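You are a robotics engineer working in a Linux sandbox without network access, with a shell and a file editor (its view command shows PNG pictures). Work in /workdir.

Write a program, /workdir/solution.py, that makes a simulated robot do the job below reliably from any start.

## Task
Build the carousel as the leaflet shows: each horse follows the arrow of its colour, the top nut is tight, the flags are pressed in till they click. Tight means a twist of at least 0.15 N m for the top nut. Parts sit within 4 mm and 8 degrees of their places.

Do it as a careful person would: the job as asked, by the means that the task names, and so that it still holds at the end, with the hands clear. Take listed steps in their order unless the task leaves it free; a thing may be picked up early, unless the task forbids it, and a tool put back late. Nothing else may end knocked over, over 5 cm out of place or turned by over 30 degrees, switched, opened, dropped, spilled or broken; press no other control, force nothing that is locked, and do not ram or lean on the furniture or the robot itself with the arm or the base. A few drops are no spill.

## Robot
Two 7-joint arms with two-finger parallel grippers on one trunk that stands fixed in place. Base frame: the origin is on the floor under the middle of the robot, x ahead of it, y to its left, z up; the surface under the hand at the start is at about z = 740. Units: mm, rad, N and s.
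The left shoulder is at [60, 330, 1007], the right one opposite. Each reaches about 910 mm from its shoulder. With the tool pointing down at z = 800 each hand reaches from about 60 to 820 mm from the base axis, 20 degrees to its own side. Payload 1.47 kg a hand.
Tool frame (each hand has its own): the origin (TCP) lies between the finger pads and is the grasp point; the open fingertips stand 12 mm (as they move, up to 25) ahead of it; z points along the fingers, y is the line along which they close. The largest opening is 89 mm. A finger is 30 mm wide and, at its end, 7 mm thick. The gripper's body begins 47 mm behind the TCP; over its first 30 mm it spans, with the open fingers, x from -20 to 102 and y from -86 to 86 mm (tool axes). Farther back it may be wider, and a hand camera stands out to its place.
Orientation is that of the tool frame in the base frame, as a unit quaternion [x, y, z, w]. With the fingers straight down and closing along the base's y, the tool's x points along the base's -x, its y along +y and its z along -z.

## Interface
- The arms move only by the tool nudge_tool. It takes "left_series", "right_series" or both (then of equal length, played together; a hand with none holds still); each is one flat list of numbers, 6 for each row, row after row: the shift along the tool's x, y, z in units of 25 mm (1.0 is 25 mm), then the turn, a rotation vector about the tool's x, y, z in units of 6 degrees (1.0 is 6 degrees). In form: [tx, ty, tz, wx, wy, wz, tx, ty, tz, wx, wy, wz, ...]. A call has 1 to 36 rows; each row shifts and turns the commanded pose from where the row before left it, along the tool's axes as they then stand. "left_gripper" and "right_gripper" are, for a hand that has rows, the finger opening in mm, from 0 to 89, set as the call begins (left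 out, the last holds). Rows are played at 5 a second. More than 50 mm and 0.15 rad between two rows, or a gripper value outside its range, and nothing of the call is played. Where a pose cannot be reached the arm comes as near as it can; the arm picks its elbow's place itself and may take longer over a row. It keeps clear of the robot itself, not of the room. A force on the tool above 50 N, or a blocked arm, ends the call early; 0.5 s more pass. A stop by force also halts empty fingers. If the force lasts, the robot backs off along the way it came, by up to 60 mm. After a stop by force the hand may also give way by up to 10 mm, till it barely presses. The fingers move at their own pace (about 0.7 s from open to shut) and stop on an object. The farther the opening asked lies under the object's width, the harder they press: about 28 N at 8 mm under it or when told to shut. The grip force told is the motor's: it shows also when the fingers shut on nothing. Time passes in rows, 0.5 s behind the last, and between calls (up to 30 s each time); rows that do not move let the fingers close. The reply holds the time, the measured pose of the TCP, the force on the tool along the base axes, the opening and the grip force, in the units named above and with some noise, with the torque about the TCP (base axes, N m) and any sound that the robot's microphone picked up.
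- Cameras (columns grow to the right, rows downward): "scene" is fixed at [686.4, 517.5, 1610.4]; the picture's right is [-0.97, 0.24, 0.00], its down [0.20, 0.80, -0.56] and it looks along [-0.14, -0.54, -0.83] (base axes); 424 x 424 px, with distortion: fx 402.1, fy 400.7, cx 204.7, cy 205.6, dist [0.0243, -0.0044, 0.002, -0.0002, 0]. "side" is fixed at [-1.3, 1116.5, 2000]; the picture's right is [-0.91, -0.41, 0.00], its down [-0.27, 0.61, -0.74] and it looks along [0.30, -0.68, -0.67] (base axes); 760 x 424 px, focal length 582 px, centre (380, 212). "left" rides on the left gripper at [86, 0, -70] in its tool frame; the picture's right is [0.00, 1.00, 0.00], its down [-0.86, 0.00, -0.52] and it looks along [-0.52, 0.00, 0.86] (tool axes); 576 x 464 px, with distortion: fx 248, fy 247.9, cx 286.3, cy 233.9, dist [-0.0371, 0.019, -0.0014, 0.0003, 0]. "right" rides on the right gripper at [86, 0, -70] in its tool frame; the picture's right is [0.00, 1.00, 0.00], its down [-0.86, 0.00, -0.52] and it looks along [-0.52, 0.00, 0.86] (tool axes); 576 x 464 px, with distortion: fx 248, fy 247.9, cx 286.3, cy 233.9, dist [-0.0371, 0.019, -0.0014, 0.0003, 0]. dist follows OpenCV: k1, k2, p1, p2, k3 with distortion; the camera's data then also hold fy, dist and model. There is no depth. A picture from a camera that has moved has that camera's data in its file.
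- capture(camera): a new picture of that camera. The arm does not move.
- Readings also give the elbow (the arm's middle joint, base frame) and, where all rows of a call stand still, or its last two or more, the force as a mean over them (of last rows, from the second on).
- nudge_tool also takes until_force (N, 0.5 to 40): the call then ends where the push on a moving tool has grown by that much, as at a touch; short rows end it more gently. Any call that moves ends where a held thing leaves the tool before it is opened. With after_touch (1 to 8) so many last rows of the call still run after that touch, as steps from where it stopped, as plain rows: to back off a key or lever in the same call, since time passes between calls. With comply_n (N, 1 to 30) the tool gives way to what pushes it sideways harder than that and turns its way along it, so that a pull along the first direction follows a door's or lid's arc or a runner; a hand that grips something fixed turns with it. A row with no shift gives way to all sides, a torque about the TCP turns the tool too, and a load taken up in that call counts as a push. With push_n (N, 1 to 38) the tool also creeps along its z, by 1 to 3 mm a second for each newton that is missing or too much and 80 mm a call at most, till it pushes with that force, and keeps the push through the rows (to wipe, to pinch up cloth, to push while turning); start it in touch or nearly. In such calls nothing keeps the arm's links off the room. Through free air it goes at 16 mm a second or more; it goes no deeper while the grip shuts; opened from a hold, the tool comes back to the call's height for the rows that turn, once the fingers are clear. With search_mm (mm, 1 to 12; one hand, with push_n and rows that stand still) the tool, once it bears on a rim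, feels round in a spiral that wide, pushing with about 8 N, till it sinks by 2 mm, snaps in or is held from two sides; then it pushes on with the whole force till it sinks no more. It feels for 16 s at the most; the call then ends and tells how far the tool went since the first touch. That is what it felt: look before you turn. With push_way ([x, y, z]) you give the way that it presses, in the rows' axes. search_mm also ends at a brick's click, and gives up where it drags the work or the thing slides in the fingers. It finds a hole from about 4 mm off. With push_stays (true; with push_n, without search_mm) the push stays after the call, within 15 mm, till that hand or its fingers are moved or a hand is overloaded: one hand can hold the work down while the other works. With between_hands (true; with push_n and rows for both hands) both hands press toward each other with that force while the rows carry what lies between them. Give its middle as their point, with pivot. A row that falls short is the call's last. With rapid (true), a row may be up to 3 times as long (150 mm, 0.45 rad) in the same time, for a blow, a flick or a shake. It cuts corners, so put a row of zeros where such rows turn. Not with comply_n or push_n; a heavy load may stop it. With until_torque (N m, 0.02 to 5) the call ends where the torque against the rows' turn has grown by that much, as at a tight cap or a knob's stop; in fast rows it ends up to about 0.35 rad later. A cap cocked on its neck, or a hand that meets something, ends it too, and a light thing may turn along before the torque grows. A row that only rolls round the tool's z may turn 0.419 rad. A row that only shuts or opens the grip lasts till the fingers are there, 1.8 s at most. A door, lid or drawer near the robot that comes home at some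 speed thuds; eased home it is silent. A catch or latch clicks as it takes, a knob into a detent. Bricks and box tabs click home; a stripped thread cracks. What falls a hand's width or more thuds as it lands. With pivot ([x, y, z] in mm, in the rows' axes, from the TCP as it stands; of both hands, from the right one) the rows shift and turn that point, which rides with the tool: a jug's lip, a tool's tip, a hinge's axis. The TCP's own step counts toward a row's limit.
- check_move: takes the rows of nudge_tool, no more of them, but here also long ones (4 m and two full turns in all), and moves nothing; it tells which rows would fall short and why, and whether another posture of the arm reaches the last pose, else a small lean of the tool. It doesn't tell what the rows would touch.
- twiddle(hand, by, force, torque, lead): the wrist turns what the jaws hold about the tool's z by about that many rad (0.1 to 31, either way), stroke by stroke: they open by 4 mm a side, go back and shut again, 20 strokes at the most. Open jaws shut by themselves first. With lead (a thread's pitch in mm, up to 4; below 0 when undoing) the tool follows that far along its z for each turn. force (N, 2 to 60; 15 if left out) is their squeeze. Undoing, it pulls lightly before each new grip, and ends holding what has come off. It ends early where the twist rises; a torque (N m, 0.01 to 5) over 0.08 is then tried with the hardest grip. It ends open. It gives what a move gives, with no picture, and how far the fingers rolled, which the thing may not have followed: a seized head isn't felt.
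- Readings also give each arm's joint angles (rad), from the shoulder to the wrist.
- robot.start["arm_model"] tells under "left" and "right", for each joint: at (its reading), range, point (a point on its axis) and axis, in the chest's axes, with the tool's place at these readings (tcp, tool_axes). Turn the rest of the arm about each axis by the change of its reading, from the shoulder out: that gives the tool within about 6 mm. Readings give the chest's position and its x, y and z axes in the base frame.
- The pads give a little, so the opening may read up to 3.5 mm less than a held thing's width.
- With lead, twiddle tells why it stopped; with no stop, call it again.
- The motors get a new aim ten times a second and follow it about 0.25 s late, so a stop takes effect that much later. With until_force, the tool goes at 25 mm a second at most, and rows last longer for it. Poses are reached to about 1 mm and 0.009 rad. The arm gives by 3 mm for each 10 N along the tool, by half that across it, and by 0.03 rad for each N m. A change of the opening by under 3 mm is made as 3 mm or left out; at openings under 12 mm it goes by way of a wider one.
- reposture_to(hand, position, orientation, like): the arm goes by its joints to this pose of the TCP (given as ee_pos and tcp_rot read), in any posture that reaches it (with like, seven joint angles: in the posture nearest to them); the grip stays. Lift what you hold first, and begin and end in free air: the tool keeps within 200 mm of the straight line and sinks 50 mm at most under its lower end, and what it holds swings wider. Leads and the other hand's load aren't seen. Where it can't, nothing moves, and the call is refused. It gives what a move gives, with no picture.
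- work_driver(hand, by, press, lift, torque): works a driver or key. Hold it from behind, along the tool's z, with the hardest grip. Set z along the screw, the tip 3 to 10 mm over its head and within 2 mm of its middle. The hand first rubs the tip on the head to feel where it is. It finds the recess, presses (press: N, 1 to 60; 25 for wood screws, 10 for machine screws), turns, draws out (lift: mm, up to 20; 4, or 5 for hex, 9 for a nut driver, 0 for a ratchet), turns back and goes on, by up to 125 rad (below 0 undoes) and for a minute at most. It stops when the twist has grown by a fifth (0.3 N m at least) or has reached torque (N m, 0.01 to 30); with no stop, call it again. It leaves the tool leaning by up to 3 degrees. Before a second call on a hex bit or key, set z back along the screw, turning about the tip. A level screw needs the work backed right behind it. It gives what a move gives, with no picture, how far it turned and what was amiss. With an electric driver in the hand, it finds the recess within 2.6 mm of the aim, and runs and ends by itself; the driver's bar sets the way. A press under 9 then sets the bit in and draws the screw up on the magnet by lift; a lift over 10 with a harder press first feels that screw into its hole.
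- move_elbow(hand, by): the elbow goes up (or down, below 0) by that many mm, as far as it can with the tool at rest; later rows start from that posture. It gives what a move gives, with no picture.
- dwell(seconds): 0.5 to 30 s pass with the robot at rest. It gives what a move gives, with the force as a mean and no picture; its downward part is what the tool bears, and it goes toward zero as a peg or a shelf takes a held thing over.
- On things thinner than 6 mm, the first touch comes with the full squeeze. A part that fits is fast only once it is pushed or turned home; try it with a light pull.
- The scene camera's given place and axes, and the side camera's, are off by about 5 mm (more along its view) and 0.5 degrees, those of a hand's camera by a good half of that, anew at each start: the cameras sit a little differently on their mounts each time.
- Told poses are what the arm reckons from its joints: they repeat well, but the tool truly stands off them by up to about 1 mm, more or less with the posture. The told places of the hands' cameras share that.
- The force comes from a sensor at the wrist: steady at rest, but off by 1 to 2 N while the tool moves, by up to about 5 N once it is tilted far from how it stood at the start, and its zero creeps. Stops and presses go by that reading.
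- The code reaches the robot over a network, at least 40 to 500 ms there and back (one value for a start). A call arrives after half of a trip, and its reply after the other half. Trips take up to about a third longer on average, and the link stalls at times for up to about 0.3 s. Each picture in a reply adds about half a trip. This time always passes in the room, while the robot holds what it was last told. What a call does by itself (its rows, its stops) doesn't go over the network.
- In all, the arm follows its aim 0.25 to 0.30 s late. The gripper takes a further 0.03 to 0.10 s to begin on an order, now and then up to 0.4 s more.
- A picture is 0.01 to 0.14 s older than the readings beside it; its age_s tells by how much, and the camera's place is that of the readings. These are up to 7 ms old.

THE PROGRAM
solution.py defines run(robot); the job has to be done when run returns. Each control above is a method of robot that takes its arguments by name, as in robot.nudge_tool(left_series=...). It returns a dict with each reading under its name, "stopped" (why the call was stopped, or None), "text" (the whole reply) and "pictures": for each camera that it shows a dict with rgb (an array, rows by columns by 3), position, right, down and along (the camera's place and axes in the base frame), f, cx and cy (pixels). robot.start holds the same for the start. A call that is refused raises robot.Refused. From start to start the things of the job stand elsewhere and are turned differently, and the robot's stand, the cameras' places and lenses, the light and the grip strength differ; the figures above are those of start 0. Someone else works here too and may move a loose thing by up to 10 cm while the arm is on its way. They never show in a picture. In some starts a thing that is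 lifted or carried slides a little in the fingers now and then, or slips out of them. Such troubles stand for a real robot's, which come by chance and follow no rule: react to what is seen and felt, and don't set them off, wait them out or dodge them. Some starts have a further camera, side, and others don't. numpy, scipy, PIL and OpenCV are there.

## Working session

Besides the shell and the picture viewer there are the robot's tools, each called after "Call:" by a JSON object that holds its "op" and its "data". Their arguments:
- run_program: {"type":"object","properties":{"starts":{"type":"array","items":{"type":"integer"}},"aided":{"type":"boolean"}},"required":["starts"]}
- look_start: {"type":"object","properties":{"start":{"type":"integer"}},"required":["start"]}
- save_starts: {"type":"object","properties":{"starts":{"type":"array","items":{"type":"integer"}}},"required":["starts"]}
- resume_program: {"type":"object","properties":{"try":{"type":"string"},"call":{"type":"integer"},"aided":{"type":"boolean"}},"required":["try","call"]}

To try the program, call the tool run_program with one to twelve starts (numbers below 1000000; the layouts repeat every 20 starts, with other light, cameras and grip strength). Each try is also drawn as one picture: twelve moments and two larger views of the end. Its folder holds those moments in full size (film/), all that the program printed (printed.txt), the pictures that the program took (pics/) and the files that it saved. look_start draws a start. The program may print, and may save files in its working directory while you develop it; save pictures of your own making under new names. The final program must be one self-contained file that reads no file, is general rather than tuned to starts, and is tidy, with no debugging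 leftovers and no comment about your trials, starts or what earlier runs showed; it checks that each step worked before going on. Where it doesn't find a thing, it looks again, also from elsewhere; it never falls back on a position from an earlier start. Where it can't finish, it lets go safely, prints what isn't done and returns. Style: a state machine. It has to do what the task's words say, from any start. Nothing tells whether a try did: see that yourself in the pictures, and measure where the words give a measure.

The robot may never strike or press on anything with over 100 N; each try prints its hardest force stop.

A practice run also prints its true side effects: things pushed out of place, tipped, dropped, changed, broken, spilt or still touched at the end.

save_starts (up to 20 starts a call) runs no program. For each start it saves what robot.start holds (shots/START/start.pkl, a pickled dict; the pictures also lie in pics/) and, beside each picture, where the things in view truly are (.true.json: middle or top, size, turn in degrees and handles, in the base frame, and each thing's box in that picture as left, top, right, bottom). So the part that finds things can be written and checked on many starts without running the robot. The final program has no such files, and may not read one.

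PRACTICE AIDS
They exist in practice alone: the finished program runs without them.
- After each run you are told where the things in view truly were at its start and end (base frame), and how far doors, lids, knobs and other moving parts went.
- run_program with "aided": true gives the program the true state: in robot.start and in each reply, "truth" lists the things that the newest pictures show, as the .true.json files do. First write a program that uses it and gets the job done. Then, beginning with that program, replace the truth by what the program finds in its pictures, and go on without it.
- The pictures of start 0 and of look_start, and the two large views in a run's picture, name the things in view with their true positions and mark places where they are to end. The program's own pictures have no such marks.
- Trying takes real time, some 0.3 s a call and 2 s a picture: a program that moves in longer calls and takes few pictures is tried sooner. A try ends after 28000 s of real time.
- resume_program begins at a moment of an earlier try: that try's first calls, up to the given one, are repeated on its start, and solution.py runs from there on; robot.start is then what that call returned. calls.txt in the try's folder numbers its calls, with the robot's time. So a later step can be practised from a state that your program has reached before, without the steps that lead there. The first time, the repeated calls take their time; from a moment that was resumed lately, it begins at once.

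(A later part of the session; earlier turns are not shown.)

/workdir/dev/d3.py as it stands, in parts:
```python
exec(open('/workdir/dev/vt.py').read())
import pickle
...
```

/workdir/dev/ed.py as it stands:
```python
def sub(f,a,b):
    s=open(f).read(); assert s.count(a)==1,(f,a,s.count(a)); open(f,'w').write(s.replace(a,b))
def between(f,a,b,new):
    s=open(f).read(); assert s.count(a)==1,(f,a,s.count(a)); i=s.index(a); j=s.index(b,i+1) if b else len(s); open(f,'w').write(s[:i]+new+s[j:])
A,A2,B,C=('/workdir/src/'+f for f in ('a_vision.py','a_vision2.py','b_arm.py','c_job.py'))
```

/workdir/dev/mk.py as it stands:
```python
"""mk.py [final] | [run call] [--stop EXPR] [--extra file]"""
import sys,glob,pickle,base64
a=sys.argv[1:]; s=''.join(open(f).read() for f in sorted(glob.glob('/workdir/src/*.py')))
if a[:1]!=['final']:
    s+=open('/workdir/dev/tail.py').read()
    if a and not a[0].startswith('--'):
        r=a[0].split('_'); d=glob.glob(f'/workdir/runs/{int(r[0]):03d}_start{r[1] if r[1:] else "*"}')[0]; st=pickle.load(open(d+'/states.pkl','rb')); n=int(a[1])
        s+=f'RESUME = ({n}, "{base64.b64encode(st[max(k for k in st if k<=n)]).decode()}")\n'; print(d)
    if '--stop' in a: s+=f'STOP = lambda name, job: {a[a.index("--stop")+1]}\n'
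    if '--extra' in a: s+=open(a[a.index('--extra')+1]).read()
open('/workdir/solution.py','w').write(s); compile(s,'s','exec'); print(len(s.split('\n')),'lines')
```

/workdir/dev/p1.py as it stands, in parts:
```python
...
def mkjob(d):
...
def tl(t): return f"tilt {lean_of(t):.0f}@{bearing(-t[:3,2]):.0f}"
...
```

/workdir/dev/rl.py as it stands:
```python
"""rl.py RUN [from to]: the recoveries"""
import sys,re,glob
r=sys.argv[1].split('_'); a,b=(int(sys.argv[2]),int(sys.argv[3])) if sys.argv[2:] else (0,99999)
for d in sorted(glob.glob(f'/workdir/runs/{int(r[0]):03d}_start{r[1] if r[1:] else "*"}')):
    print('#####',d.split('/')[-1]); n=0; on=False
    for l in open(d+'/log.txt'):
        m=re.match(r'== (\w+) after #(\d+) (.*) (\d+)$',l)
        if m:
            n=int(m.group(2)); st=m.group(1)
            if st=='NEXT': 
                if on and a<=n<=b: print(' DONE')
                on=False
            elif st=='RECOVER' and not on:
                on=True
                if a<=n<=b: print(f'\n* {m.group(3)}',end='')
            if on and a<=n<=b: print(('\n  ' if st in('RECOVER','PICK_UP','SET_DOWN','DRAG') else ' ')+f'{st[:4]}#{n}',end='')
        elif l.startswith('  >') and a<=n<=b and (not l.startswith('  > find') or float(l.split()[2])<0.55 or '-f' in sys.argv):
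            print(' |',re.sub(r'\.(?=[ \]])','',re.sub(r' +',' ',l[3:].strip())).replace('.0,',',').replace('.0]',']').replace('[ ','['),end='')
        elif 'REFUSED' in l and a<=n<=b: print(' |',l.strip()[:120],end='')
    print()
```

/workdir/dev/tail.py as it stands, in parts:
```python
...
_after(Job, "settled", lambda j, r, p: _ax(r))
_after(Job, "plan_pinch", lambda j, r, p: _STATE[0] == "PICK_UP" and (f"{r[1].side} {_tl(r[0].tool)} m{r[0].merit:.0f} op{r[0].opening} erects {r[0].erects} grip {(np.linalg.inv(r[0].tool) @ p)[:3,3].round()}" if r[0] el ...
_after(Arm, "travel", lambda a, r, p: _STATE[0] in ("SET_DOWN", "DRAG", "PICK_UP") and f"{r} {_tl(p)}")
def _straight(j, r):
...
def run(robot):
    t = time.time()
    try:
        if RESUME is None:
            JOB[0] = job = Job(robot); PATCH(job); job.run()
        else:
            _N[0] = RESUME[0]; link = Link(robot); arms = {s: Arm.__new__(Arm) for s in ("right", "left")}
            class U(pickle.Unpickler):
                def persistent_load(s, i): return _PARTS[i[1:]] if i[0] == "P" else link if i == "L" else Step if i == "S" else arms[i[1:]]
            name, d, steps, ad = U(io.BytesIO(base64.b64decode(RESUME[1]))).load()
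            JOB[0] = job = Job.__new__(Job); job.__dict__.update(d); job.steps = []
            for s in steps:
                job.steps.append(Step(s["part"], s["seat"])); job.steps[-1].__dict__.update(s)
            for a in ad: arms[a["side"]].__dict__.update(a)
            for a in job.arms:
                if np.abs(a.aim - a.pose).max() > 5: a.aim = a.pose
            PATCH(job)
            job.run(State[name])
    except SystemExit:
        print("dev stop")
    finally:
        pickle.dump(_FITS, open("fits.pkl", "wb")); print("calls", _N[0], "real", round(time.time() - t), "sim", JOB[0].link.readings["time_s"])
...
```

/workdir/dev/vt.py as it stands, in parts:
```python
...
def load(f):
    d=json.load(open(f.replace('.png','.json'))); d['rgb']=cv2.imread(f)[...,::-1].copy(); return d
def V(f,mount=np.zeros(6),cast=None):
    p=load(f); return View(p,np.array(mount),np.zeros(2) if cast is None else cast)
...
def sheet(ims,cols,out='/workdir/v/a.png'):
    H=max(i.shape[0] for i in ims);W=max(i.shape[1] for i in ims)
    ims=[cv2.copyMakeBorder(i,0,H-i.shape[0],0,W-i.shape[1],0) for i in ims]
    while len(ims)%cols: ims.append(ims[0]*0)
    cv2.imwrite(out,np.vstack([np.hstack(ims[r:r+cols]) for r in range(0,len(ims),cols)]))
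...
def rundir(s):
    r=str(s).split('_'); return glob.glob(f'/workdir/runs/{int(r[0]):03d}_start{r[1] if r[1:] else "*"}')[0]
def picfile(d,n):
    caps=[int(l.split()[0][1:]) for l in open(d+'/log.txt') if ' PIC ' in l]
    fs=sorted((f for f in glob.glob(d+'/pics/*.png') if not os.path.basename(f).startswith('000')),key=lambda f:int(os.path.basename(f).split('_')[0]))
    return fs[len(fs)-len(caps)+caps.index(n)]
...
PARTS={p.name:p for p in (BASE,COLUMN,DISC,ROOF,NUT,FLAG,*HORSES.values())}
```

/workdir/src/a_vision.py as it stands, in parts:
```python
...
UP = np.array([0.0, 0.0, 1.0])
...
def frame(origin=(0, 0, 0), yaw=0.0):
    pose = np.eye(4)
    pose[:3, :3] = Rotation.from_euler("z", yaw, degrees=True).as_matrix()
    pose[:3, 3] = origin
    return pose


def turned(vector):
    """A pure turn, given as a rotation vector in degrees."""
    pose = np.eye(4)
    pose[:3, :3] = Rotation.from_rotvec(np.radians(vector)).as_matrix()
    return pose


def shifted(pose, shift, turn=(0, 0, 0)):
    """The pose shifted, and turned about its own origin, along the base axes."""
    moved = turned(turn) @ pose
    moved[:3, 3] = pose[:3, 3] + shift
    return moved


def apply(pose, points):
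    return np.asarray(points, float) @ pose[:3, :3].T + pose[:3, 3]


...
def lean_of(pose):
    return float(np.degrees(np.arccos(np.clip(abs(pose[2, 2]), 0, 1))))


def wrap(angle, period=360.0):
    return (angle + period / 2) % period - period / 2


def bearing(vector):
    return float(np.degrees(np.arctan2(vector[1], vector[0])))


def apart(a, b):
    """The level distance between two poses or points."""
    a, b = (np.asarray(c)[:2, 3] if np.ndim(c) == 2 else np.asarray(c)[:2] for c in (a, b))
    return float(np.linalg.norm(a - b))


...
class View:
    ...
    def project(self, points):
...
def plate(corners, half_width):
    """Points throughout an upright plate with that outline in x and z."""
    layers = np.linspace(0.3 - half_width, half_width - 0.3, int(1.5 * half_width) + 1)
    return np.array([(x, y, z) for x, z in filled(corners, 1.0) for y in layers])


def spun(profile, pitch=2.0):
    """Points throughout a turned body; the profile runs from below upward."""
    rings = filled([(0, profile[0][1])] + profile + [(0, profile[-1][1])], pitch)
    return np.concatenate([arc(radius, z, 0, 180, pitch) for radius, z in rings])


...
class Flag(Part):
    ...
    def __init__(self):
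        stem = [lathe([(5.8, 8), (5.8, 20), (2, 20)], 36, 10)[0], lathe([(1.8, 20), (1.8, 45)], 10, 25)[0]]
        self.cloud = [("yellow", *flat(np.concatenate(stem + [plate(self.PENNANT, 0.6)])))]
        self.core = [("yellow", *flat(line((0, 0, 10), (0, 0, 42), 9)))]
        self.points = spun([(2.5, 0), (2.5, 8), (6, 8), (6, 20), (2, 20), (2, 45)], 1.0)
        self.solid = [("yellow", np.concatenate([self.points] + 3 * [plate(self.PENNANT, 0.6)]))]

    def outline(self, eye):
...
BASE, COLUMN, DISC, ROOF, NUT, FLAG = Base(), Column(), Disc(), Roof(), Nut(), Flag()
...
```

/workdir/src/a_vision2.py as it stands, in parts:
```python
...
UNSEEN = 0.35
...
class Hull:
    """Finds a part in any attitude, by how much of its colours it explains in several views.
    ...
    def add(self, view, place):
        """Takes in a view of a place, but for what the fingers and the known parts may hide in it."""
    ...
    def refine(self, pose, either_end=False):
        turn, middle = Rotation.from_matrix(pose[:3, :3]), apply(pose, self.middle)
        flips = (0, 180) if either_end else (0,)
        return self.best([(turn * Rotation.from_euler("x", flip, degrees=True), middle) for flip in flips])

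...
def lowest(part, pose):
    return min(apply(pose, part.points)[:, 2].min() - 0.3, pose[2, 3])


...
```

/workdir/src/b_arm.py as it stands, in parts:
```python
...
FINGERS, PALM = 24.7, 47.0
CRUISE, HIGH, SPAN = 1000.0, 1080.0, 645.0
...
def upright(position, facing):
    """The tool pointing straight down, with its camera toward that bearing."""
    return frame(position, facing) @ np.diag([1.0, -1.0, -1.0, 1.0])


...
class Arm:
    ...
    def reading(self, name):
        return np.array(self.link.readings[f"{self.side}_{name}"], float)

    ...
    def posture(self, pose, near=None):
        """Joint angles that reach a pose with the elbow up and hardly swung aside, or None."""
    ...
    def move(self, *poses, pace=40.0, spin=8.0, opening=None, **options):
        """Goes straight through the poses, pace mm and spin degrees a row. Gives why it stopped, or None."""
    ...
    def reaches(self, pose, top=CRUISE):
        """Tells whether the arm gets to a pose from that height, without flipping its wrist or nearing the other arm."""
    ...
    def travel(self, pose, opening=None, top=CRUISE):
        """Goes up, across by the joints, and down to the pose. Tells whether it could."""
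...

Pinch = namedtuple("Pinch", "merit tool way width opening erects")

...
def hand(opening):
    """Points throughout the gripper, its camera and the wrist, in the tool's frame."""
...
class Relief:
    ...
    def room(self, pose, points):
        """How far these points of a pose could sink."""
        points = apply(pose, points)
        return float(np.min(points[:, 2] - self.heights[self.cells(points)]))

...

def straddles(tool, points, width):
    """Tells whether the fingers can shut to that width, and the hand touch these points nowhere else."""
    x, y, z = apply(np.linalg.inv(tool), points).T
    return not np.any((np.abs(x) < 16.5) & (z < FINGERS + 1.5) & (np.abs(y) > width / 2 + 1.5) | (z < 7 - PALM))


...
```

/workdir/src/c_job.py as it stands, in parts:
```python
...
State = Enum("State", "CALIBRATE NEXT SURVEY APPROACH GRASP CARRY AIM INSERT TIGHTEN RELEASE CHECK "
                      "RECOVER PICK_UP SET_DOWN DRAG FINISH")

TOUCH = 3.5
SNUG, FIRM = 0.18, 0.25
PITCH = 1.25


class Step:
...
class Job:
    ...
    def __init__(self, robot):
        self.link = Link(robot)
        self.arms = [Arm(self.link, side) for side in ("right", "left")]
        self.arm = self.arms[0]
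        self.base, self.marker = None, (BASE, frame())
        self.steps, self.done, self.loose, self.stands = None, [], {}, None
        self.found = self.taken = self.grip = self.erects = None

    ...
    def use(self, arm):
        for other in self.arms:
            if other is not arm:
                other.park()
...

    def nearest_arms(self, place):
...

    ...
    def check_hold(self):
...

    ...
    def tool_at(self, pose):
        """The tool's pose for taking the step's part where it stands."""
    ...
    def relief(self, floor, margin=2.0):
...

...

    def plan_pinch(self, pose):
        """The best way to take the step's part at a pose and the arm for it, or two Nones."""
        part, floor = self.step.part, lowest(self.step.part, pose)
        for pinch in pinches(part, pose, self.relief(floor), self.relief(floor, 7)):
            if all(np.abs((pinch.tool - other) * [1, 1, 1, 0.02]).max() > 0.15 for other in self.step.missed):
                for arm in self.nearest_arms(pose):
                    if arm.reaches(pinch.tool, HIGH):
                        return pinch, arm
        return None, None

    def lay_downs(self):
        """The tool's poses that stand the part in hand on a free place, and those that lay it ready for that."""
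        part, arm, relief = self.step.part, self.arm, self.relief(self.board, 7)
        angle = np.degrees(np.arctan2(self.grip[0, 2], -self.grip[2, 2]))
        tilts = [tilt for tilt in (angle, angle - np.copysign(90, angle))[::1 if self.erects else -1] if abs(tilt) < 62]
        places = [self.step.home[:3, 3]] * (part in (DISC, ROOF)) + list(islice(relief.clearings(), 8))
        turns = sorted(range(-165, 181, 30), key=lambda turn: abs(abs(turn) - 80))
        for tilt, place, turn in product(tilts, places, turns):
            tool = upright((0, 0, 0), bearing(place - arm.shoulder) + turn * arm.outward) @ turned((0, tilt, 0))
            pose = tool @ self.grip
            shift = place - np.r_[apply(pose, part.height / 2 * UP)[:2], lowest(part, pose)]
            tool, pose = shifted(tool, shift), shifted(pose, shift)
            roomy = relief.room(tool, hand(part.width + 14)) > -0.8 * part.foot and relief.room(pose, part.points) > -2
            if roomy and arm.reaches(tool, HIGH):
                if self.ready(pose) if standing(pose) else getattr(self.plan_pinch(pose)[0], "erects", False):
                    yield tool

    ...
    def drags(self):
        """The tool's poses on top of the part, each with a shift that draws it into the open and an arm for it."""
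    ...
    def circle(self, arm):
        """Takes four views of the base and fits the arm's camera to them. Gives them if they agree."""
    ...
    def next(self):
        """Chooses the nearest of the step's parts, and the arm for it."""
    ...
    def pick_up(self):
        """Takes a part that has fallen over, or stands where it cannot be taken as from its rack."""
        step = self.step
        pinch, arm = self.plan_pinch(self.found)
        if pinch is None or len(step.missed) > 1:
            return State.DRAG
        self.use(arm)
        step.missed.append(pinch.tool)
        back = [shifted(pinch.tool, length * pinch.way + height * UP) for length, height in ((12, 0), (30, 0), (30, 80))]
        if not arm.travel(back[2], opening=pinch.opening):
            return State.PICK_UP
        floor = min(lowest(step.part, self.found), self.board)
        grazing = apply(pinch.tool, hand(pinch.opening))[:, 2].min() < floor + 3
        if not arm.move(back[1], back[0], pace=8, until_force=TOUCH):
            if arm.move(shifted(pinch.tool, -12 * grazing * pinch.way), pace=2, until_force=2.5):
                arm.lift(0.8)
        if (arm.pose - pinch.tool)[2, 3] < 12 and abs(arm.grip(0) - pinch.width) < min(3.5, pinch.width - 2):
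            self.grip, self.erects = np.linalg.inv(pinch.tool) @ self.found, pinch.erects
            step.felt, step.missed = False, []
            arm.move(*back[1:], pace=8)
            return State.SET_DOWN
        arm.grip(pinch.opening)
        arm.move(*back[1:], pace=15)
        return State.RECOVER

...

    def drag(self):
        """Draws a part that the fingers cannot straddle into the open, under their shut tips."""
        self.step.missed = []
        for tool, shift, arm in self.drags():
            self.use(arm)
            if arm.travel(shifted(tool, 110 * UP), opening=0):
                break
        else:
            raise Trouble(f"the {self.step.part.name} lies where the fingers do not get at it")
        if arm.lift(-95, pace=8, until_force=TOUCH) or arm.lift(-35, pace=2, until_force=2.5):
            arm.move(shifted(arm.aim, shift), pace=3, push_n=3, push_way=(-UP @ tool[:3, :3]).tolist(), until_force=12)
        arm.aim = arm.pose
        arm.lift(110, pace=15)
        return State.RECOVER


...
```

```bash
cd /workdir; cat > dev/hh.py <<'E'
"""hh.py: reload hunts"""
exec(open('/workdir/dev/vt.py').read())
exec(open('/workdir/src/a_vision2.py').read())
import pickle
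def hunts(run,part=None):
    d=rundir(run); H=pickle.load(open(d+'/hunts.pkl','rb'))
    return [h for h in H if part is None or h['part']==part]
def rebuild(run,h):
    d=rundir(run); hull=Hull(PARTS[h['part']],[(PARTS[k],p) for k,p in h['known']])
    for n,cam,cast,place in h['views']:
        v=V(picfile(d,n),cast=cast); v.camera=cam; v.eye=cam[:3,3]; hull.add(v,place)
    return hull
def draw(hull,pose,half=30,s=3.2):
    rows=[[],[],[]]
    for v,ims in hull.sights:
        c=v.project(apply(pose,hull.middle)); x0,y0=(c-half).astype(int)
        def cr(im): return cv2.resize(cv2.getRectSubPix(im,(2*half,2*half),(x0+half-.5,y0+half-.5)),None,fx=s,fy=s,interpolation=cv2.INTER_CUBIC)
        a=cr(np.clip(v.rgb*1.1,0,255).astype(np.uint8)[...,::-1].copy()); b=cr(np.repeat(np.clip((ims[0]+UNSEEN)*255,0,255).astype(np.uint8)[...,None],3,2))
        for p in v.project(apply(pose,hull.samples[0][:500]+hull.middle)): cv2.circle(b,tuple(((p-[x0,y0]+.5)*s).astype(int)),0,(0,0,255))
        rows[0].append(a); rows[1].append(b)
    return rows[0]+rows[1]
E
cat > /tmp/t.py <<'E'
exec(open('/workdir/dev/hh.py').read())
ims=[]
for run,n in (('24_2',540),('24_2',574),('24_3',500)):
    h=[h for h in hunts(run,'flag') if abs(h['n']-n)<3][-1]; print(h['n'],h['truth'])
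    hull=rebuild(run,h); r=draw(hull,h['pose']); k=len(r)//2; ims+=(r[:k]+[r[0]*0]*8)[:8]+(r[k:]+[r[0]*0]*8)[:8]
sheet(ims,8)
E
python3 /tmp/t.py
```

```text
541 {'name': 'flag peg', 'centre': [555.0, -144.0, 753.0], 'size': [26.0, 12.0, 45.0], 'yaw': -146.0, 'tilt': 90, 'foot_top_z': [744.0, 762.0]}
575 {'name': 'flag peg', 'centre': [540.0, -83.0, 753.0], 'size': [26.0, 12.0, 45.0], 'yaw': -4.0, 'tilt': 90, 'foot_top_z': [744.0, 762.0]}
501 {'name': 'flag peg', 'centre': [593.0, 131.0, 753.0], 'size': [26.0, 12.0, 45.0], 'yaw': 114.0, 'tilt': 90, 'foot_top_z': [744.0, 762.0]}
```

View /workdir/v/a.png

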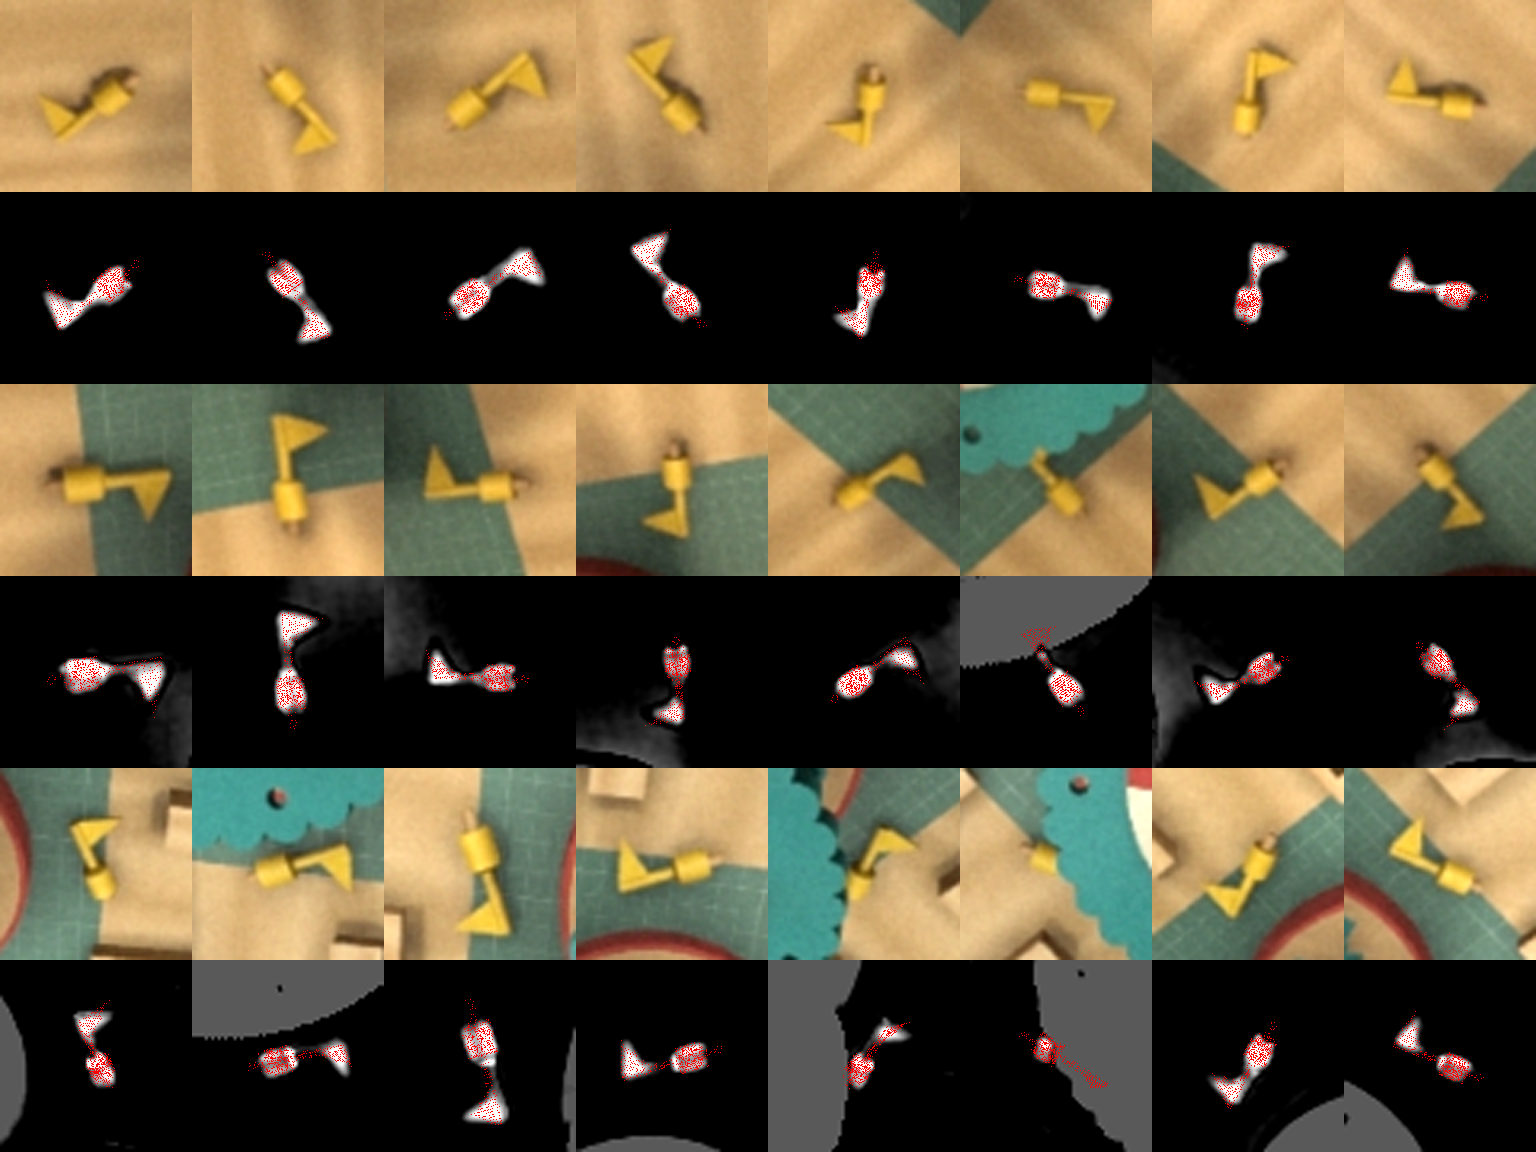

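```bash
cd /workdir; cat > dev/hf.py <<'E'
exec(open('/workdir/dev/hh.py').read())
def evaluate(label,items):
    print(label)
    for run,h in items:
        hull=rebuild(run,h); sh,p=hull.refine(h['pose'],True); t=h['truth']
        c=apply(p,(7,0,22.5))
        print(f"  {run} {h['n']} {sh:.2f} tilt {np.degrees(np.arccos(p[2,2])):.0f}/{t['tilt']} yaw {wrap(bearing(p[:3,2])-90-t['yaw']):.0f} err {(c-t['centre']).round(1)} droop {np.degrees(np.arcsin(-p[2,0])):.0f} collar {apply(p,(0,0,14)).round(1)}")
items=[]
for run,ns in (('24_2',(461,508,541,575,622,656,690)),('24_3',(476,501,1106))):
    for n in ns: items.append((run,[h for h in hunts(run,'flag') if abs(h['n']-n)<3][-1]))
E
cat > /tmp/t.py <<'E'
exec(open('/workdir/dev/hf.py').read())
P0=FLAG.points
body=P0[P0[:,2]>8]
FLAG.solid=[("yellow",np.concatenate([body]+3*[plate(FLAG.PENNANT,0.6)]))]
evaluate('no peg',items)
E
python3 /tmp/t.py
```

```text
no peg
  24_2 461 0.64 tilt 82/80 yaw -7 err [-0.6  0.2 -3.4] droop 46 collar [540.4  32.1 869.5]
  24_2 508 0.66 tilt 79/80 yaw -7 err [-0.1 -0.  -3.6] droop 44 collar [539.5  30.9 868.6]
  24_2 541 0.77 tilt 81/90 yaw -5 err [ 0.6  0.3 -5.6] droop 50 collar [ 554.9 -133.5  751.5]
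  24_2 575 0.63 tilt 100/90 yaw -1 err [-1.4  0.2  3.3] droop -37 collar [532.4 -91.4 753.6]
  24_2 622 0.63 tilt 88/90 yaw -3 err [-0.8 -1.4 -4.2] droop 41 collar [532.6 -91.  753.1]
  24_2 656 0.75 tilt 88/90 yaw -4 err [ 0.3  0.7 -4.1] droop 40 collar [ 551.3 -135.2  753.1]
  24_2 690 0.61 tilt 104/90 yaw -1 err [-0.7 -0.   2.6] droop -29 collar [536.5 -89.5 754.2]
  24_3 476 0.57 tilt 81/90 yaw -5 err [ 1.1 -1.8 -2.7] droop 63 collar [604.9 125.9 755.2]
  24_3 501 0.59 tilt 81/90 yaw -7 err [ 0.8 -1.7 -2.4] droop 57 collar [603.9 128.4 755.1]
  24_3 1106 0.55 tilt 101/90 yaw -0 err [ 0.8 -0.9  5.5] droop -40 collar [602.4 131.4 755.6]
```

```bash
cd /workdir; cat > /tmp/t.py <<'E'
exec(open('/workdir/dev/hf.py').read())
import sys
P0=FLAG.points
body=P0[P0[:,2]>8]
if sys.argv[1]=='a':
    FLAG.solid=[("yellow",np.concatenate([body]+3*[plate([(2,33),(16,37),(16,40),(2,44)],0.6)]))]
    evaluate('short',items)
else:
    FLAG.solid=[("gold",np.concatenate([body]+3*[plate(FLAG.PENNANT,0.6)]))]
    evaluate('gold',items)
    ims=[]
    for run,h in items[2],items[3],items[8]:
        hull=rebuild(run,h); r=draw(hull,hull.refine(h['pose'],True)[1]); k=len(r)//2; ims+=(r[k:]+[r[0]*0]*8)[:8]
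    sheet(ims,8)
E
python3 /tmp/t.py a > /tmp/a.txt & python3 /tmp/t.py b; wait; cat /tmp/a.txt
```

```text
gold
  24_2 461 0.59 tilt 79/80 yaw -5 err [-0.4 -0.5 -0.9] droop 37 collar [540.7  31.9 870.6]
  24_2 508 0.62 tilt 79/80 yaw -8 err [-0.1 -0.6 -1.6] droop 36 collar [540.2  30.8 869.9]
  24_2 541 0.96 tilt 92/90 yaw -1 err [-1.2 -0.3 -0.8] droop 3 collar [ 555.1 -133.4  752.9]
  24_2 575 0.93 tilt 95/90 yaw 0 err [-0.3 -0.2 -0.6] droop 10 collar [532.3 -91.2 754.5]
  24_2 622 0.71 tilt 86/90 yaw -1 err [ 0.4 -0.8 -1.8] droop 20 collar [532.9 -90.6 753.1]
  24_2 656 0.96 tilt 89/90 yaw 0 err [-0.5  0.3 -1.1] droop 5 collar [ 551.1 -134.7  752.3]
  24_2 690 0.92 tilt 92/90 yaw -2 err [-0.2 -0.6 -0.9] droop 14 collar [536.5 -89.1 754.2]
  24_3 476 0.87 tilt 94/90 yaw 0 err [0.4 1.8 1.8] droop 10 collar [604.7 126.4 756.6]
  24_3 501 0.92 tilt 93/90 yaw 2 err [0.1 0.9 2.3] droop 7 collar [603.7 129.4 756.6]
  24_3 1106 0.80 tilt 100/90 yaw 1 err [0.9 0.8 2.2] droop 5 collar [602.6 131.5 757.3]
short
  24_2 461 0.65 tilt 80/80 yaw -9 err [-0.3  0.1 -4.1] droop 50 collar [540.6  32.  868.7]
  24_2 508 0.68 tilt 78/80 yaw -10 err [ 0.5  0.1 -3.7] droop 50 collar [539.9  30.9 868.9]
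  24_2 541 0.77 tilt 85/90 yaw -3 err [-0.4 -0.  -5.2] droop 40 collar [ 554.7 -133.7  751.6]
  24_2 575 0.65 tilt 101/90 yaw -1 err [-0.8 -0.   2.4] droop -27 collar [532.1 -91.3 753.9]
  24_2 622 0.64 tilt 88/90 yaw -3 err [-0.6 -1.2 -4.7] droop 42 collar [532.9 -91.  752.6]
  24_2 656 0.76 tilt 82/90 yaw -3 err [ 0.7  0.4 -5.6] droop 44 collar [ 551.  -135.2  751. ]
  24_2 690 0.63 tilt 99/90 yaw -1 err [-0.9 -0.6  2.5] droop -27 collar [536.3 -89.9 753.6]
  24_3 476 0.58 tilt 83/90 yaw -5 err [ 1.2 -1.6 -2.9] droop 62 collar [604.9 125.8 755.3]
  24_3 501 0.59 tilt 80/90 yaw -4 err [ 0.3 -0.5 -2. ] droop 44 collar [603.7 129.  754.4]
  24_3 1106 0.56 tilt 102/90 yaw -2 err [ 0.7 -0.4  4.6] droop -32 collar [602.5 131.  755.7]
```

View /workdir/v/a.png

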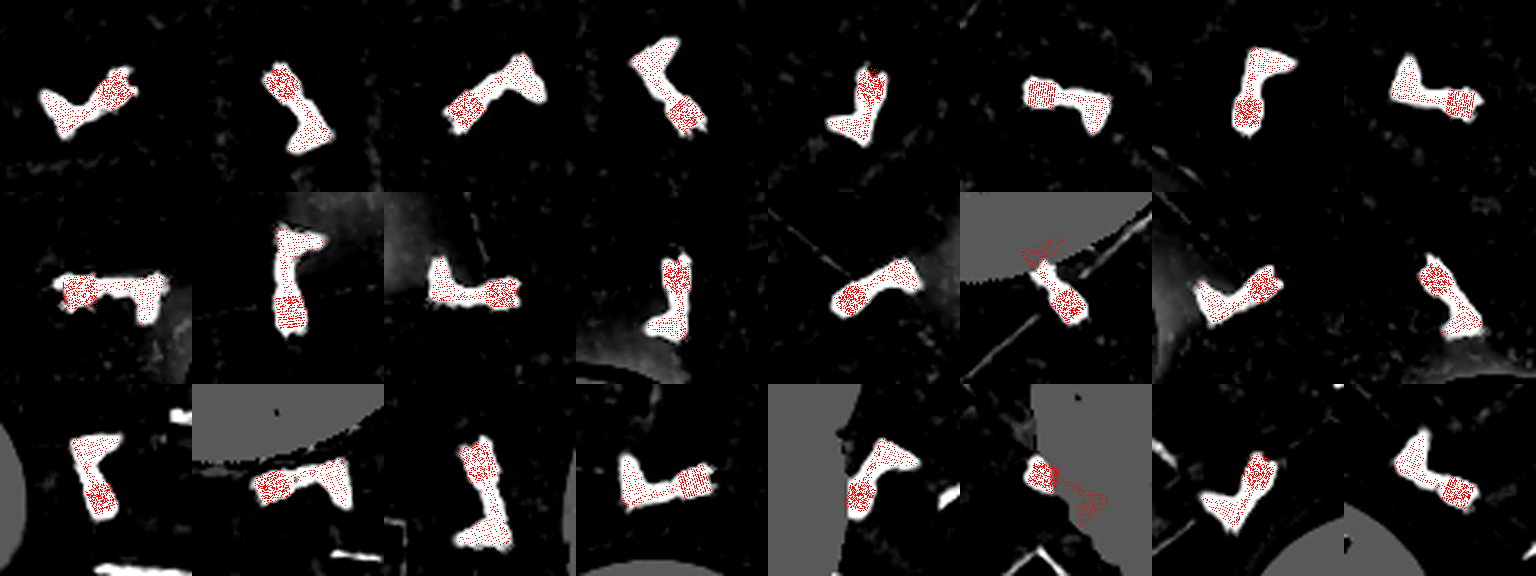

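```bash
cd /workdir; for f in a_vision a_vision2 b_arm c_job; do cp src/$f.py dev/${f}_v4.py; done; cat > /tmp/e.py <<'E'
exec(open('/workdir/dev/ed.py').read())
sub(A,'''        self.solid = [("yellow", np.concatenate([self.points] + 3 * [plate(self.PENNANT, 0.6)]))]
''','''        painted = [self.points[self.points[:, 2] > self.PEG]] + 3 * [plate(self.PENNANT, 0.6)]
        self.solid = [("yellow", spun([(4, 10), (4, 18)], 1.0)), ("gold", np.concatenate(painted))]
''')
between(B,'def straddles(',None,'''def square_turns(part, pose):
    """The tool's attitudes that shut the fingers square to the part's axis, with the angle between the two."""
    flats = [0, 90, 180, 270] if isinstance(part, Horse) else []
    for roll, angle in product(flats + list(bearing(pose[2, :3]) + np.arange(0, 360, 30)), range(-135, 136, 15)):
        axes = pose @ upright((0, 0, 0), roll) @ turned((0, angle, 0))
        if axes[2, 2] < -0.47 and abs(axes[2, 1]) < 0.42:
            yield axes, angle if roll in flats or not flats else None


def level_turns(pose):
    """The tool's attitudes that shut the fingers level, however the part lies; it may turn between them."""
    for facing, tilt in product(range(0, 360, 20), (0, -20, 20, -40, 40)):
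        yield upright(pose[:3, 3], facing) @ turned((0, tilt, 0)), None


def rights(part, angle, body):
    """Tells whether a pinch at that angle to the part's axis lets it be stood up, or a flag be passed on.

    body holds the hand's points in the part's frame."""
    if part is FLAG:
        return 90 <= abs(angle) <= 120 and body[np.hypot(*body.T[:2]) < 45, 2].max() < FLAG.COLLAR - 1
    return -60 <= angle <= (0 if part.slender else 60) and body[:, 2].min() > 4 - 0.8 * part.foot


def pinches(part, pose, turns, tight, wide):
    """The ways to take a part with the tool in these attitudes, the best first.

    tight and wide are the relief with a small and with a large margin."""
    points, found = apply(pose, part.points[::3]), []
    for axes, angle in turns:
        way, options = UP - axes[2, 1] * axes[:3, 1], []
        for (height, width), inset, edge in product(part.pinches, (2.3, 4, 7, 12), (0, -6, 6, -11, 11)):
            tool = shifted(axes, height * pose[:3, 2]) @ frame((edge, 0, inset - FINGERS))
            x, y, z = np.concatenate([apply(np.linalg.inv(tool), points - back * way) for back in (0, 10, 20, 30)]).T
            between = np.r_[y[(np.abs(x) < 16.5) & (z < FINGERS + 1.5)], -width / 2, width / 2]
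            square = np.abs(between).max() < width / 2 + 1.5
            if not square:
                tool, width = tool @ frame((0, (between.max() + between.min()) / 2, 0)), round(np.ptp(between))
            for play in (14, 7) if width < 75 and z.min() > 7 - PALM else ():
                body = hand(width + play)
                if all(tight.room(shifted(tool, back * way), body) > 0 for back in (0, 10, 20, 30)):
                    good = square and angle is not None and rights(part, angle, apply(np.linalg.inv(pose) @ tool, body))
                    merit = (20 * good + 8 * square + 4 * (wide.room(tool, body) > 0) + 0.1 * play - 0.02 * abs(edge)
                             + 0.5 * min(inset, 15 - abs(edge), 7) - 8 * abs(axes[2, 1]) - lean_of(tool) ** 2 / 1500
                             - (angle ** 2 / 1500 if good else 0.05 * width))
                    options.append(Pinch(merit, tool, way, width, width + play, good))
                    break
        found += sorted(options, key=lambda pinch: -pinch.merit)[:1]
    return sorted(found, key=lambda pinch: -pinch.merit)
''')
sub(B,'"merit tool way width opening erects"','"merit tool way width opening rights"')
between(C,'    def plan_pinch(','    def lay_downs(','''    def plan_pinch(self, pose):
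        """The best way to take the step's part at a pose and the arm for it, or two Nones."""
        step, floor = self.step, lowest(self.step.part, pose)
        for turns in (square_turns(step.part, pose), level_turns(pose)):
            for pinch in pinches(step.part, pose, turns, self.relief(floor), self.relief(floor, 7)):
                if all(np.abs((pinch.tool - other) * [1, 1, 1, 0.02]).max() > 0.15 for other in step.missed):
                    for arm in self.nearest_arms(pose):
                        if arm.reaches(pinch.tool, HIGH):
                            wrong_hand = step.part is FLAG and arm is step.arm
                            return pinch._replace(rights=pinch.rights and not wrong_hand), arm
        return None, None

''')
s=open(C).read().replace('self.erects','self.rights').replace('"erects"','"rights"').replace('pinch.erects','pinch.rights'); open(C,'w').write(s)
sub(C,'RECOVER PICK_UP SET_DOWN DRAG FINISH','RECOVER PICK_UP SET_DOWN HAND_OVER DRAG FINISH')
sub(C,'''        if (arm.pose - pinch.tool)[2, 3] < 12 and abs(arm.grip(0) - pinch.width) < min(3.5, pinch.width - 2):
            self.grip, self.rights = np.linalg.inv(pinch.tool) @ self.found, pinch.rights
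            step.felt, step.missed = False, []
            arm.move(*back[1:], pace=8)
            return State.SET_DOWN
''','''        if (arm.pose - pinch.tool)[2, 3] < 12 and 2 < arm.grip(0) < pinch.width + 3.5:
            self.grip = np.linalg.inv(pinch.tool) @ self.found
            self.rights = pinch.rights and arm.reading("opening") > pinch.width - 3.5
            step.felt, step.missed = False, []
            arm.move(*back[1:], pace=8)
            return State.HAND_OVER if self.rights and step.part is FLAG else State.SET_DOWN
''')
sub(C,'''    def drag(self):''','''    def hand_over(self):
        """Passes a flag, which does not stand on its peg, to the hand that is to fit it."""
        giver, taker = self.arm, self.step.arm
        side, grip = np.sign(self.grip[0, 2]), np.linalg.inv(self.tool_at(frame(2 * UP)))
        self.rights = False
        for turn in (0, 20, -20, 40, -40):
            tool = upright(MEETING, 90 * side * taker.outward + turn) @ turned((0, 60 * side, 0))
            other = tool @ self.grip @ np.linalg.inv(grip)
            if taker.reaches(other) and giver.travel(tool):
                break
        else:
            return State.SET_DOWN
        self.check_hold()
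        other = giver.pose @ self.grip @ np.linalg.inv(grip)
        if taker.travel(other @ frame(-60 * UP)):
            if not taker.move(other, pace=5, opening=24, until_force=TOUCH) and 2 < taker.grip(0) < FLAG.width + 3.5:
                giver.grip(26)
                giver.move(giver.aim @ frame(-120 * UP), pace=15)
                self.use(taker)
                self.found, self.grip, self.taken = self.step.home, grip, grip.copy()
                return State.CARRY
            taker.grip(24)
            taker.move(other @ frame(-90 * UP), pace=15)
        self.use(giver)
        return State.SET_DOWN

    def drag(self):''')
sub(C,'PITCH = 1.25\n','PITCH = 1.25\nMEETING = (420.0, 0.0, 960.0)\n')
s=open('/workdir/dev/tail.py').read().replace('erects {r[0].erects}','rights {r[0].rights}').replace('("SET_DOWN", "DRAG", "PICK_UP")','("SET_DOWN", "DRAG", "PICK_UP", "HAND_OVER")').replace('job.__dict__.update(d); job.steps = []','job.__dict__.update(d); job.rights = d.get("rights", d.get("erects")); job.steps = []'); open('/workdir/dev/tail.py','w').write(s)
s=open('/workdir/dev/p1.py').read().replace('erects','rights'); open('/workdir/dev/p1.py','w').write(s)
s=open('/workdir/dev/rl.py').read().replace("'SET_DOWN','DRAG')","'SET_DOWN','DRAG','HAND_OVER')"); open('/workdir/dev/rl.py','w').write(s)
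E
python3 /tmp/e.py
cat > dev/p4.py <<'E'
"""p4.py part n seed: random lying poses about the carry path"""
import sys
argv=sys.argv[:]; __name__='x'; exec(open('/workdir/dev/p1.py').read())
name,n,seed=argv[1],int(argv[2]),int(argv[3]); rng=np.random.default_rng(seed)
ds=[d for d in D if name in d['part']]
k=0
while k<n:
    d=ds[rng.integers(len(ds))]; job,part=mkjob(d)
    if part is FLAG:
        job.done+=job.steps[:rng.integers(0,5)]
    at=(job.step.home+(job.base-job.step.home)*rng.uniform(0,1.1))[:3,3]+rng.normal(size=3)*35
    pose=frame((0,0,0),rng.uniform(0,360))@turned((0,90,0))@frame(yaw=rng.choice([90,270]))
    pose=shifted(pose,np.r_[at[:2],job.board]-np.r_[apply(pose,part.height/2*UP)[:2],lowest(part,pose)])
    rel=job.relief(job.board,0.1)
    if rel.room(pose,part.points)<-1 or apart(apply(pose,part.height/2*UP),job.base)<78: continue
    k+=1; t0=time.time(); job.found=pose; c=apply(pose,part.height/2*UP)
    print(f"{c[:2].round()} r{apart(c,job.base):.0f} @{wrap(bearing(pose[:3,2])-bearing(c-job.base[:3,3]),180):.0f}",end=' ')
    p,arm=job.plan_pinch(pose)
    if p is None:
        g=next(job.drags(),None); print('DRAG',g and (tl(g[0]),g[1].round(),g[2].side),f'{time.time()-t0:.0f}s'); continue
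    job.arm=arm; job.rights=p.rights; job.grip=np.linalg.inv(p.tool)@pose
    print(arm.side[0],'S' if p.rights else '-',tl(p.tool),f"m{p.merit:.0f} w{p.width} op{p.opening} skew{np.degrees(np.arcsin(abs(job.grip[1,2]))):.0f}",f'{time.time()-t0:.0f}s',end=' -> '); t0=time.time()
    if part is FLAG and p.rights:
        giver,taker=arm,job.step.arm; side, grip = np.sign(job.grip[0, 2]), np.linalg.inv(job.tool_at(frame(2 * UP)))
        for turn in (0, 20, -20, 40, -40):
            tool = upright(MEETING, 90 * side * taker.outward + turn) @ turned((0, 60 * side, 0)); other = tool @ job.grip @ np.linalg.inv(grip)
            print(int(giver.posture(tool) is not None),int(taker.reaches(other)),sep='',end=' ')
        print(side); continue
    t=next(job.lay_downs(),None)
    print('NONE' if t is None else f"{(t@job.grip)[:2,3].round()} ax{lean_of(t@job.grip):.0f} {tl(t)}",f'{time.time()-t0:.0f}s',flush=True)
E
python3 dev/p4.py flag 14 0 > /tmp/a.txt & python3 dev/p4.py flag 14 1; wait; cat /tmp/a.txt
```

```text
[659. 101.] r102 @20 DRAG ('tilt 45@90', array([-46.,  39.,   0.]), 'left') 11s
[686. 138.] r147 @27 l - tilt 0@-63 m25 w12 op19 skew0 2s -> [ 545. -160.] ax90 tilt 0@62 3s
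[677.  77.] r97 @-80 DRAG ('tilt 45@90', array([-46.,  39.,   0.]), 'left') 11s
[608. 146.] r126 @27 l - tilt 15@113 m14 w12 op26 skew0 2s -> [ 575. -128.] ax90 tilt 15@-148 3s
[682. 116.] r128 @-11 l - tilt 0@-0 m30 w12 op26 skew0 2s -> [ 543. -160.] ax90 tilt 0@61 3s
[626. 118.] r102 @-80 l - tilt 20@80 m-0 w44 op58 skew86 8s -> [ 569. -158.] ax90 tilt 20@-148 3s
[651. 109.] r104 @-30 l - tilt 40@60 m9 w12 op26 skew31 8s -> [ 576. -151.] ax90 tilt 40@-178 3s
[675. 114.] r121 @-35 l - tilt 20@80 m5 w38 op52 skew64 8s -> [ 537. -128.] ax90 tilt 20@-148 3s
[610. 130.] r110 @-69 l - tilt 40@60 m5 w20 op34 skew45 7s -> [ 540. -125.] ax90 tilt 40@-178 3s
[580. 113.] r95 @-87 l - tilt 20@100 m-0 w44 op58 skew86 7s -> [ 569. -158.] ax90 tilt 20@-148 3s
[619. 137.] r118 @50 l - tilt 20@120 m10 w12 op19 skew9 10s -> [ 573. -125.] ax90 tilt 20@-148 4s
[666.  73.] r86 @-72 DRAG None 11s
[625. 143.] r126 @27 l - tilt 15@104 m10 w12 op19 skew0 2s -> [ 573. -128.] ax90 tilt 15@-149 3s
[621. 133.] r116 @24 l - tilt 15@103 m10 w12 op26 skew0 2s -> [ 573. -128.] ax90 tilt 15@-149 3s
[663. 109.] r110 @-85 l - tilt 20@60 m5 w44 op58 skew89 9s -> [ 567. -159.] ax90 tilt 20@-148 4s
[627. 136.] r119 @62 DRAG ('tilt 25@90', array([-108.,  -19.,    0.]), 'left') 13s
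[680. 104.] r118 @41 l - tilt 30@86 m14 w12 op26 skew0 2s -> [ 575. -128.] ax90 tilt 30@-148 3s
[609. 145.] r126 @22 l - tilt 15@107 m14 w12 op26 skew0 2s -> [ 535. -152.] ax90 tilt 15@-149 3s
[591. 147.] r127 @14 l - tilt 15@108 m14 w12 op26 skew0 2s -> [ 575. -128.] ax90 tilt 15@-148 3s
[692. 136.] r149 @-4 l - tilt 0@-180 m30 w12 op26 skew0 2s -> [ 545. -160.] ax90 tilt 0@62 3s
[696.  98.] r125 @-33 l - tilt 20@60 m6 w22 op36 skew55 8s -> [ 575. -149.] ax90 tilt 20@-149 3s
[677. 122.] r129 @41 l - tilt 30@93 m14 w12 op26 skew0 2s -> [ 575. -128.] ax90 tilt 30@-148 3s
[594. 119.] r99 @19 l - tilt 45@111 m13 w12 op26 skew0 2s -> [ 534. -141.] ax90 tilt 45@-178 3s
[607. 166.] r146 @12 l - tilt 0@-63 m10 w12 op19 skew0 1s -> [ 545. -160.] ax90 tilt 0@62 2s
[672. 101.] r110 @-62 l - tilt 20@60 m1 w43 op57 skew74 7s -> [ 539. -125.] ax90 tilt 20@-148 3s
[671. 126.] r128 @-16 l - tilt 40@120 m3 w44 op58 skew80 8s -> [ 553. -196.] ax90 tilt 40@177 7s
[606. 115.] r96 @67 l - tilt 40@100 m0 w22 op36 skew53 9s -> [ 543. -158.] ax90 tilt 40@-178 3s
[704.  96.] r130 @-89 l - tilt 45@127 m9 w12 op19 skew0 2s -> [ 534. -141.] ax90 tilt 45@-178 3s
```

```bash
cd /workdir; python3 dev/mk.py 24_3 482 --stop "len(job.steps) < 6"; grep -n "" runs/024_start3/calls.txt | sed -n '480,485p' | cut -c1-150
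```

```text
/workdir/runs/024_start3
1979 lines
480:480 1019.3 s nudge_tool
481:481 1023.9 s nudge_tool
482:482 1026.2 s nudge_tool
483:483 1027.5 s nudge_tool
484:484 1029.1 s nudge_tool
485:485 1031.0 s reposture_to
```

Call:
{"op": "resume_program", "data": {"try": "runs/024_start3", "call": 482, "aided": true}}

```text
start 3: the program ran to its end; ended at 1262 s after 85 calls; force stops 0; side effects: none; picture: runs/025_start3/film.png
truly, at the start (base frame, mm): striped column middle [578.0, -305.0, 793.0], turned -90.0 degrees; pink horse middle [483.0, 335.0, 800.0], turned -90.0 degrees; white horse middle [568.0, 255.0, 800.0], turned -90.0 degrees; teal horse middle [483.0, 255.0, 800.0], turned -90.0 degrees; pink horse middle [483.0, 175.0, 800.0], turned -90.0 degrees; white horse middle [568.0, 335.0, 800.0], turned -90.0 degrees; teal horse middle [568.0, 175.0, 800.0], turned -90.0 degrees; canopy disc middle [663.0, -185.0, 772.0], turned -90.0 degrees; striped roof middle [503.0, -165.0, 770.0], turned -90.0 degrees; top nut middle [488.0, -290.0, 766.0], turned 90.0 degrees; flag peg middle [658.0, 343.0, 774.0], turned -90.0 degrees; flag peg middle [658.0, 301.0, 774.0], turned -90.0 degrees; flag peg middle [658.0, 259.0, 774.0], turned -90.0 degrees; flag peg middle [658.0, 217.0, 774.0], turned -90.0 degrees; flag peg middle [658.0, 175.0, 774.0], turned -90.0 degrees; flag peg middle [658.0, 133.0, 774.0], turned -90.0 degrees
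truly, at the end (base frame, mm): striped column middle [599.0, 22.0, 812.0], turned -97.0 degrees; pink horse middle [546.0, 31.0, 804.0], turned -99.0 degrees; white horse middle [565.0, -19.0, 804.0], turned -39.0 degrees; teal horse middle [580.0, 72.0, 804.0], turned -159.0 degrees; pink horse middle [651.0, 13.0, 804.0], turned 81.0 degrees; white horse middle [632.0, 63.0, 804.0], turned 141.0 degrees; teal horse middle [617.0, -28.0, 804.0], turned 21.0 degrees; canopy disc middle [599.0, 22.0, 867.0], turned -99.0 degrees; striped roof middle [599.0, 23.0, 885.0], turned -99.0 degrees; top nut middle [599.0, 22.0, 923.0], turned -86.0 degrees; flag peg middle [658.0, 343.0, 774.0], turned -90.0 degrees; flag peg middle [658.0, 301.0, 774.0], turned -90.0 degrees; flag peg middle [658.0, 259.0, 774.0], turned -90.0 degrees; flag peg middle [658.0, 217.0, 774.0], turned -90.0 degrees; flag peg middle [658.0, 175.0, 774.0], turned -90.0 degrees; flag peg middle [557.0, -34.0, 879.0], turned -102.0 degrees
dev stop
calls 567 real 531 sim 1261.6
```

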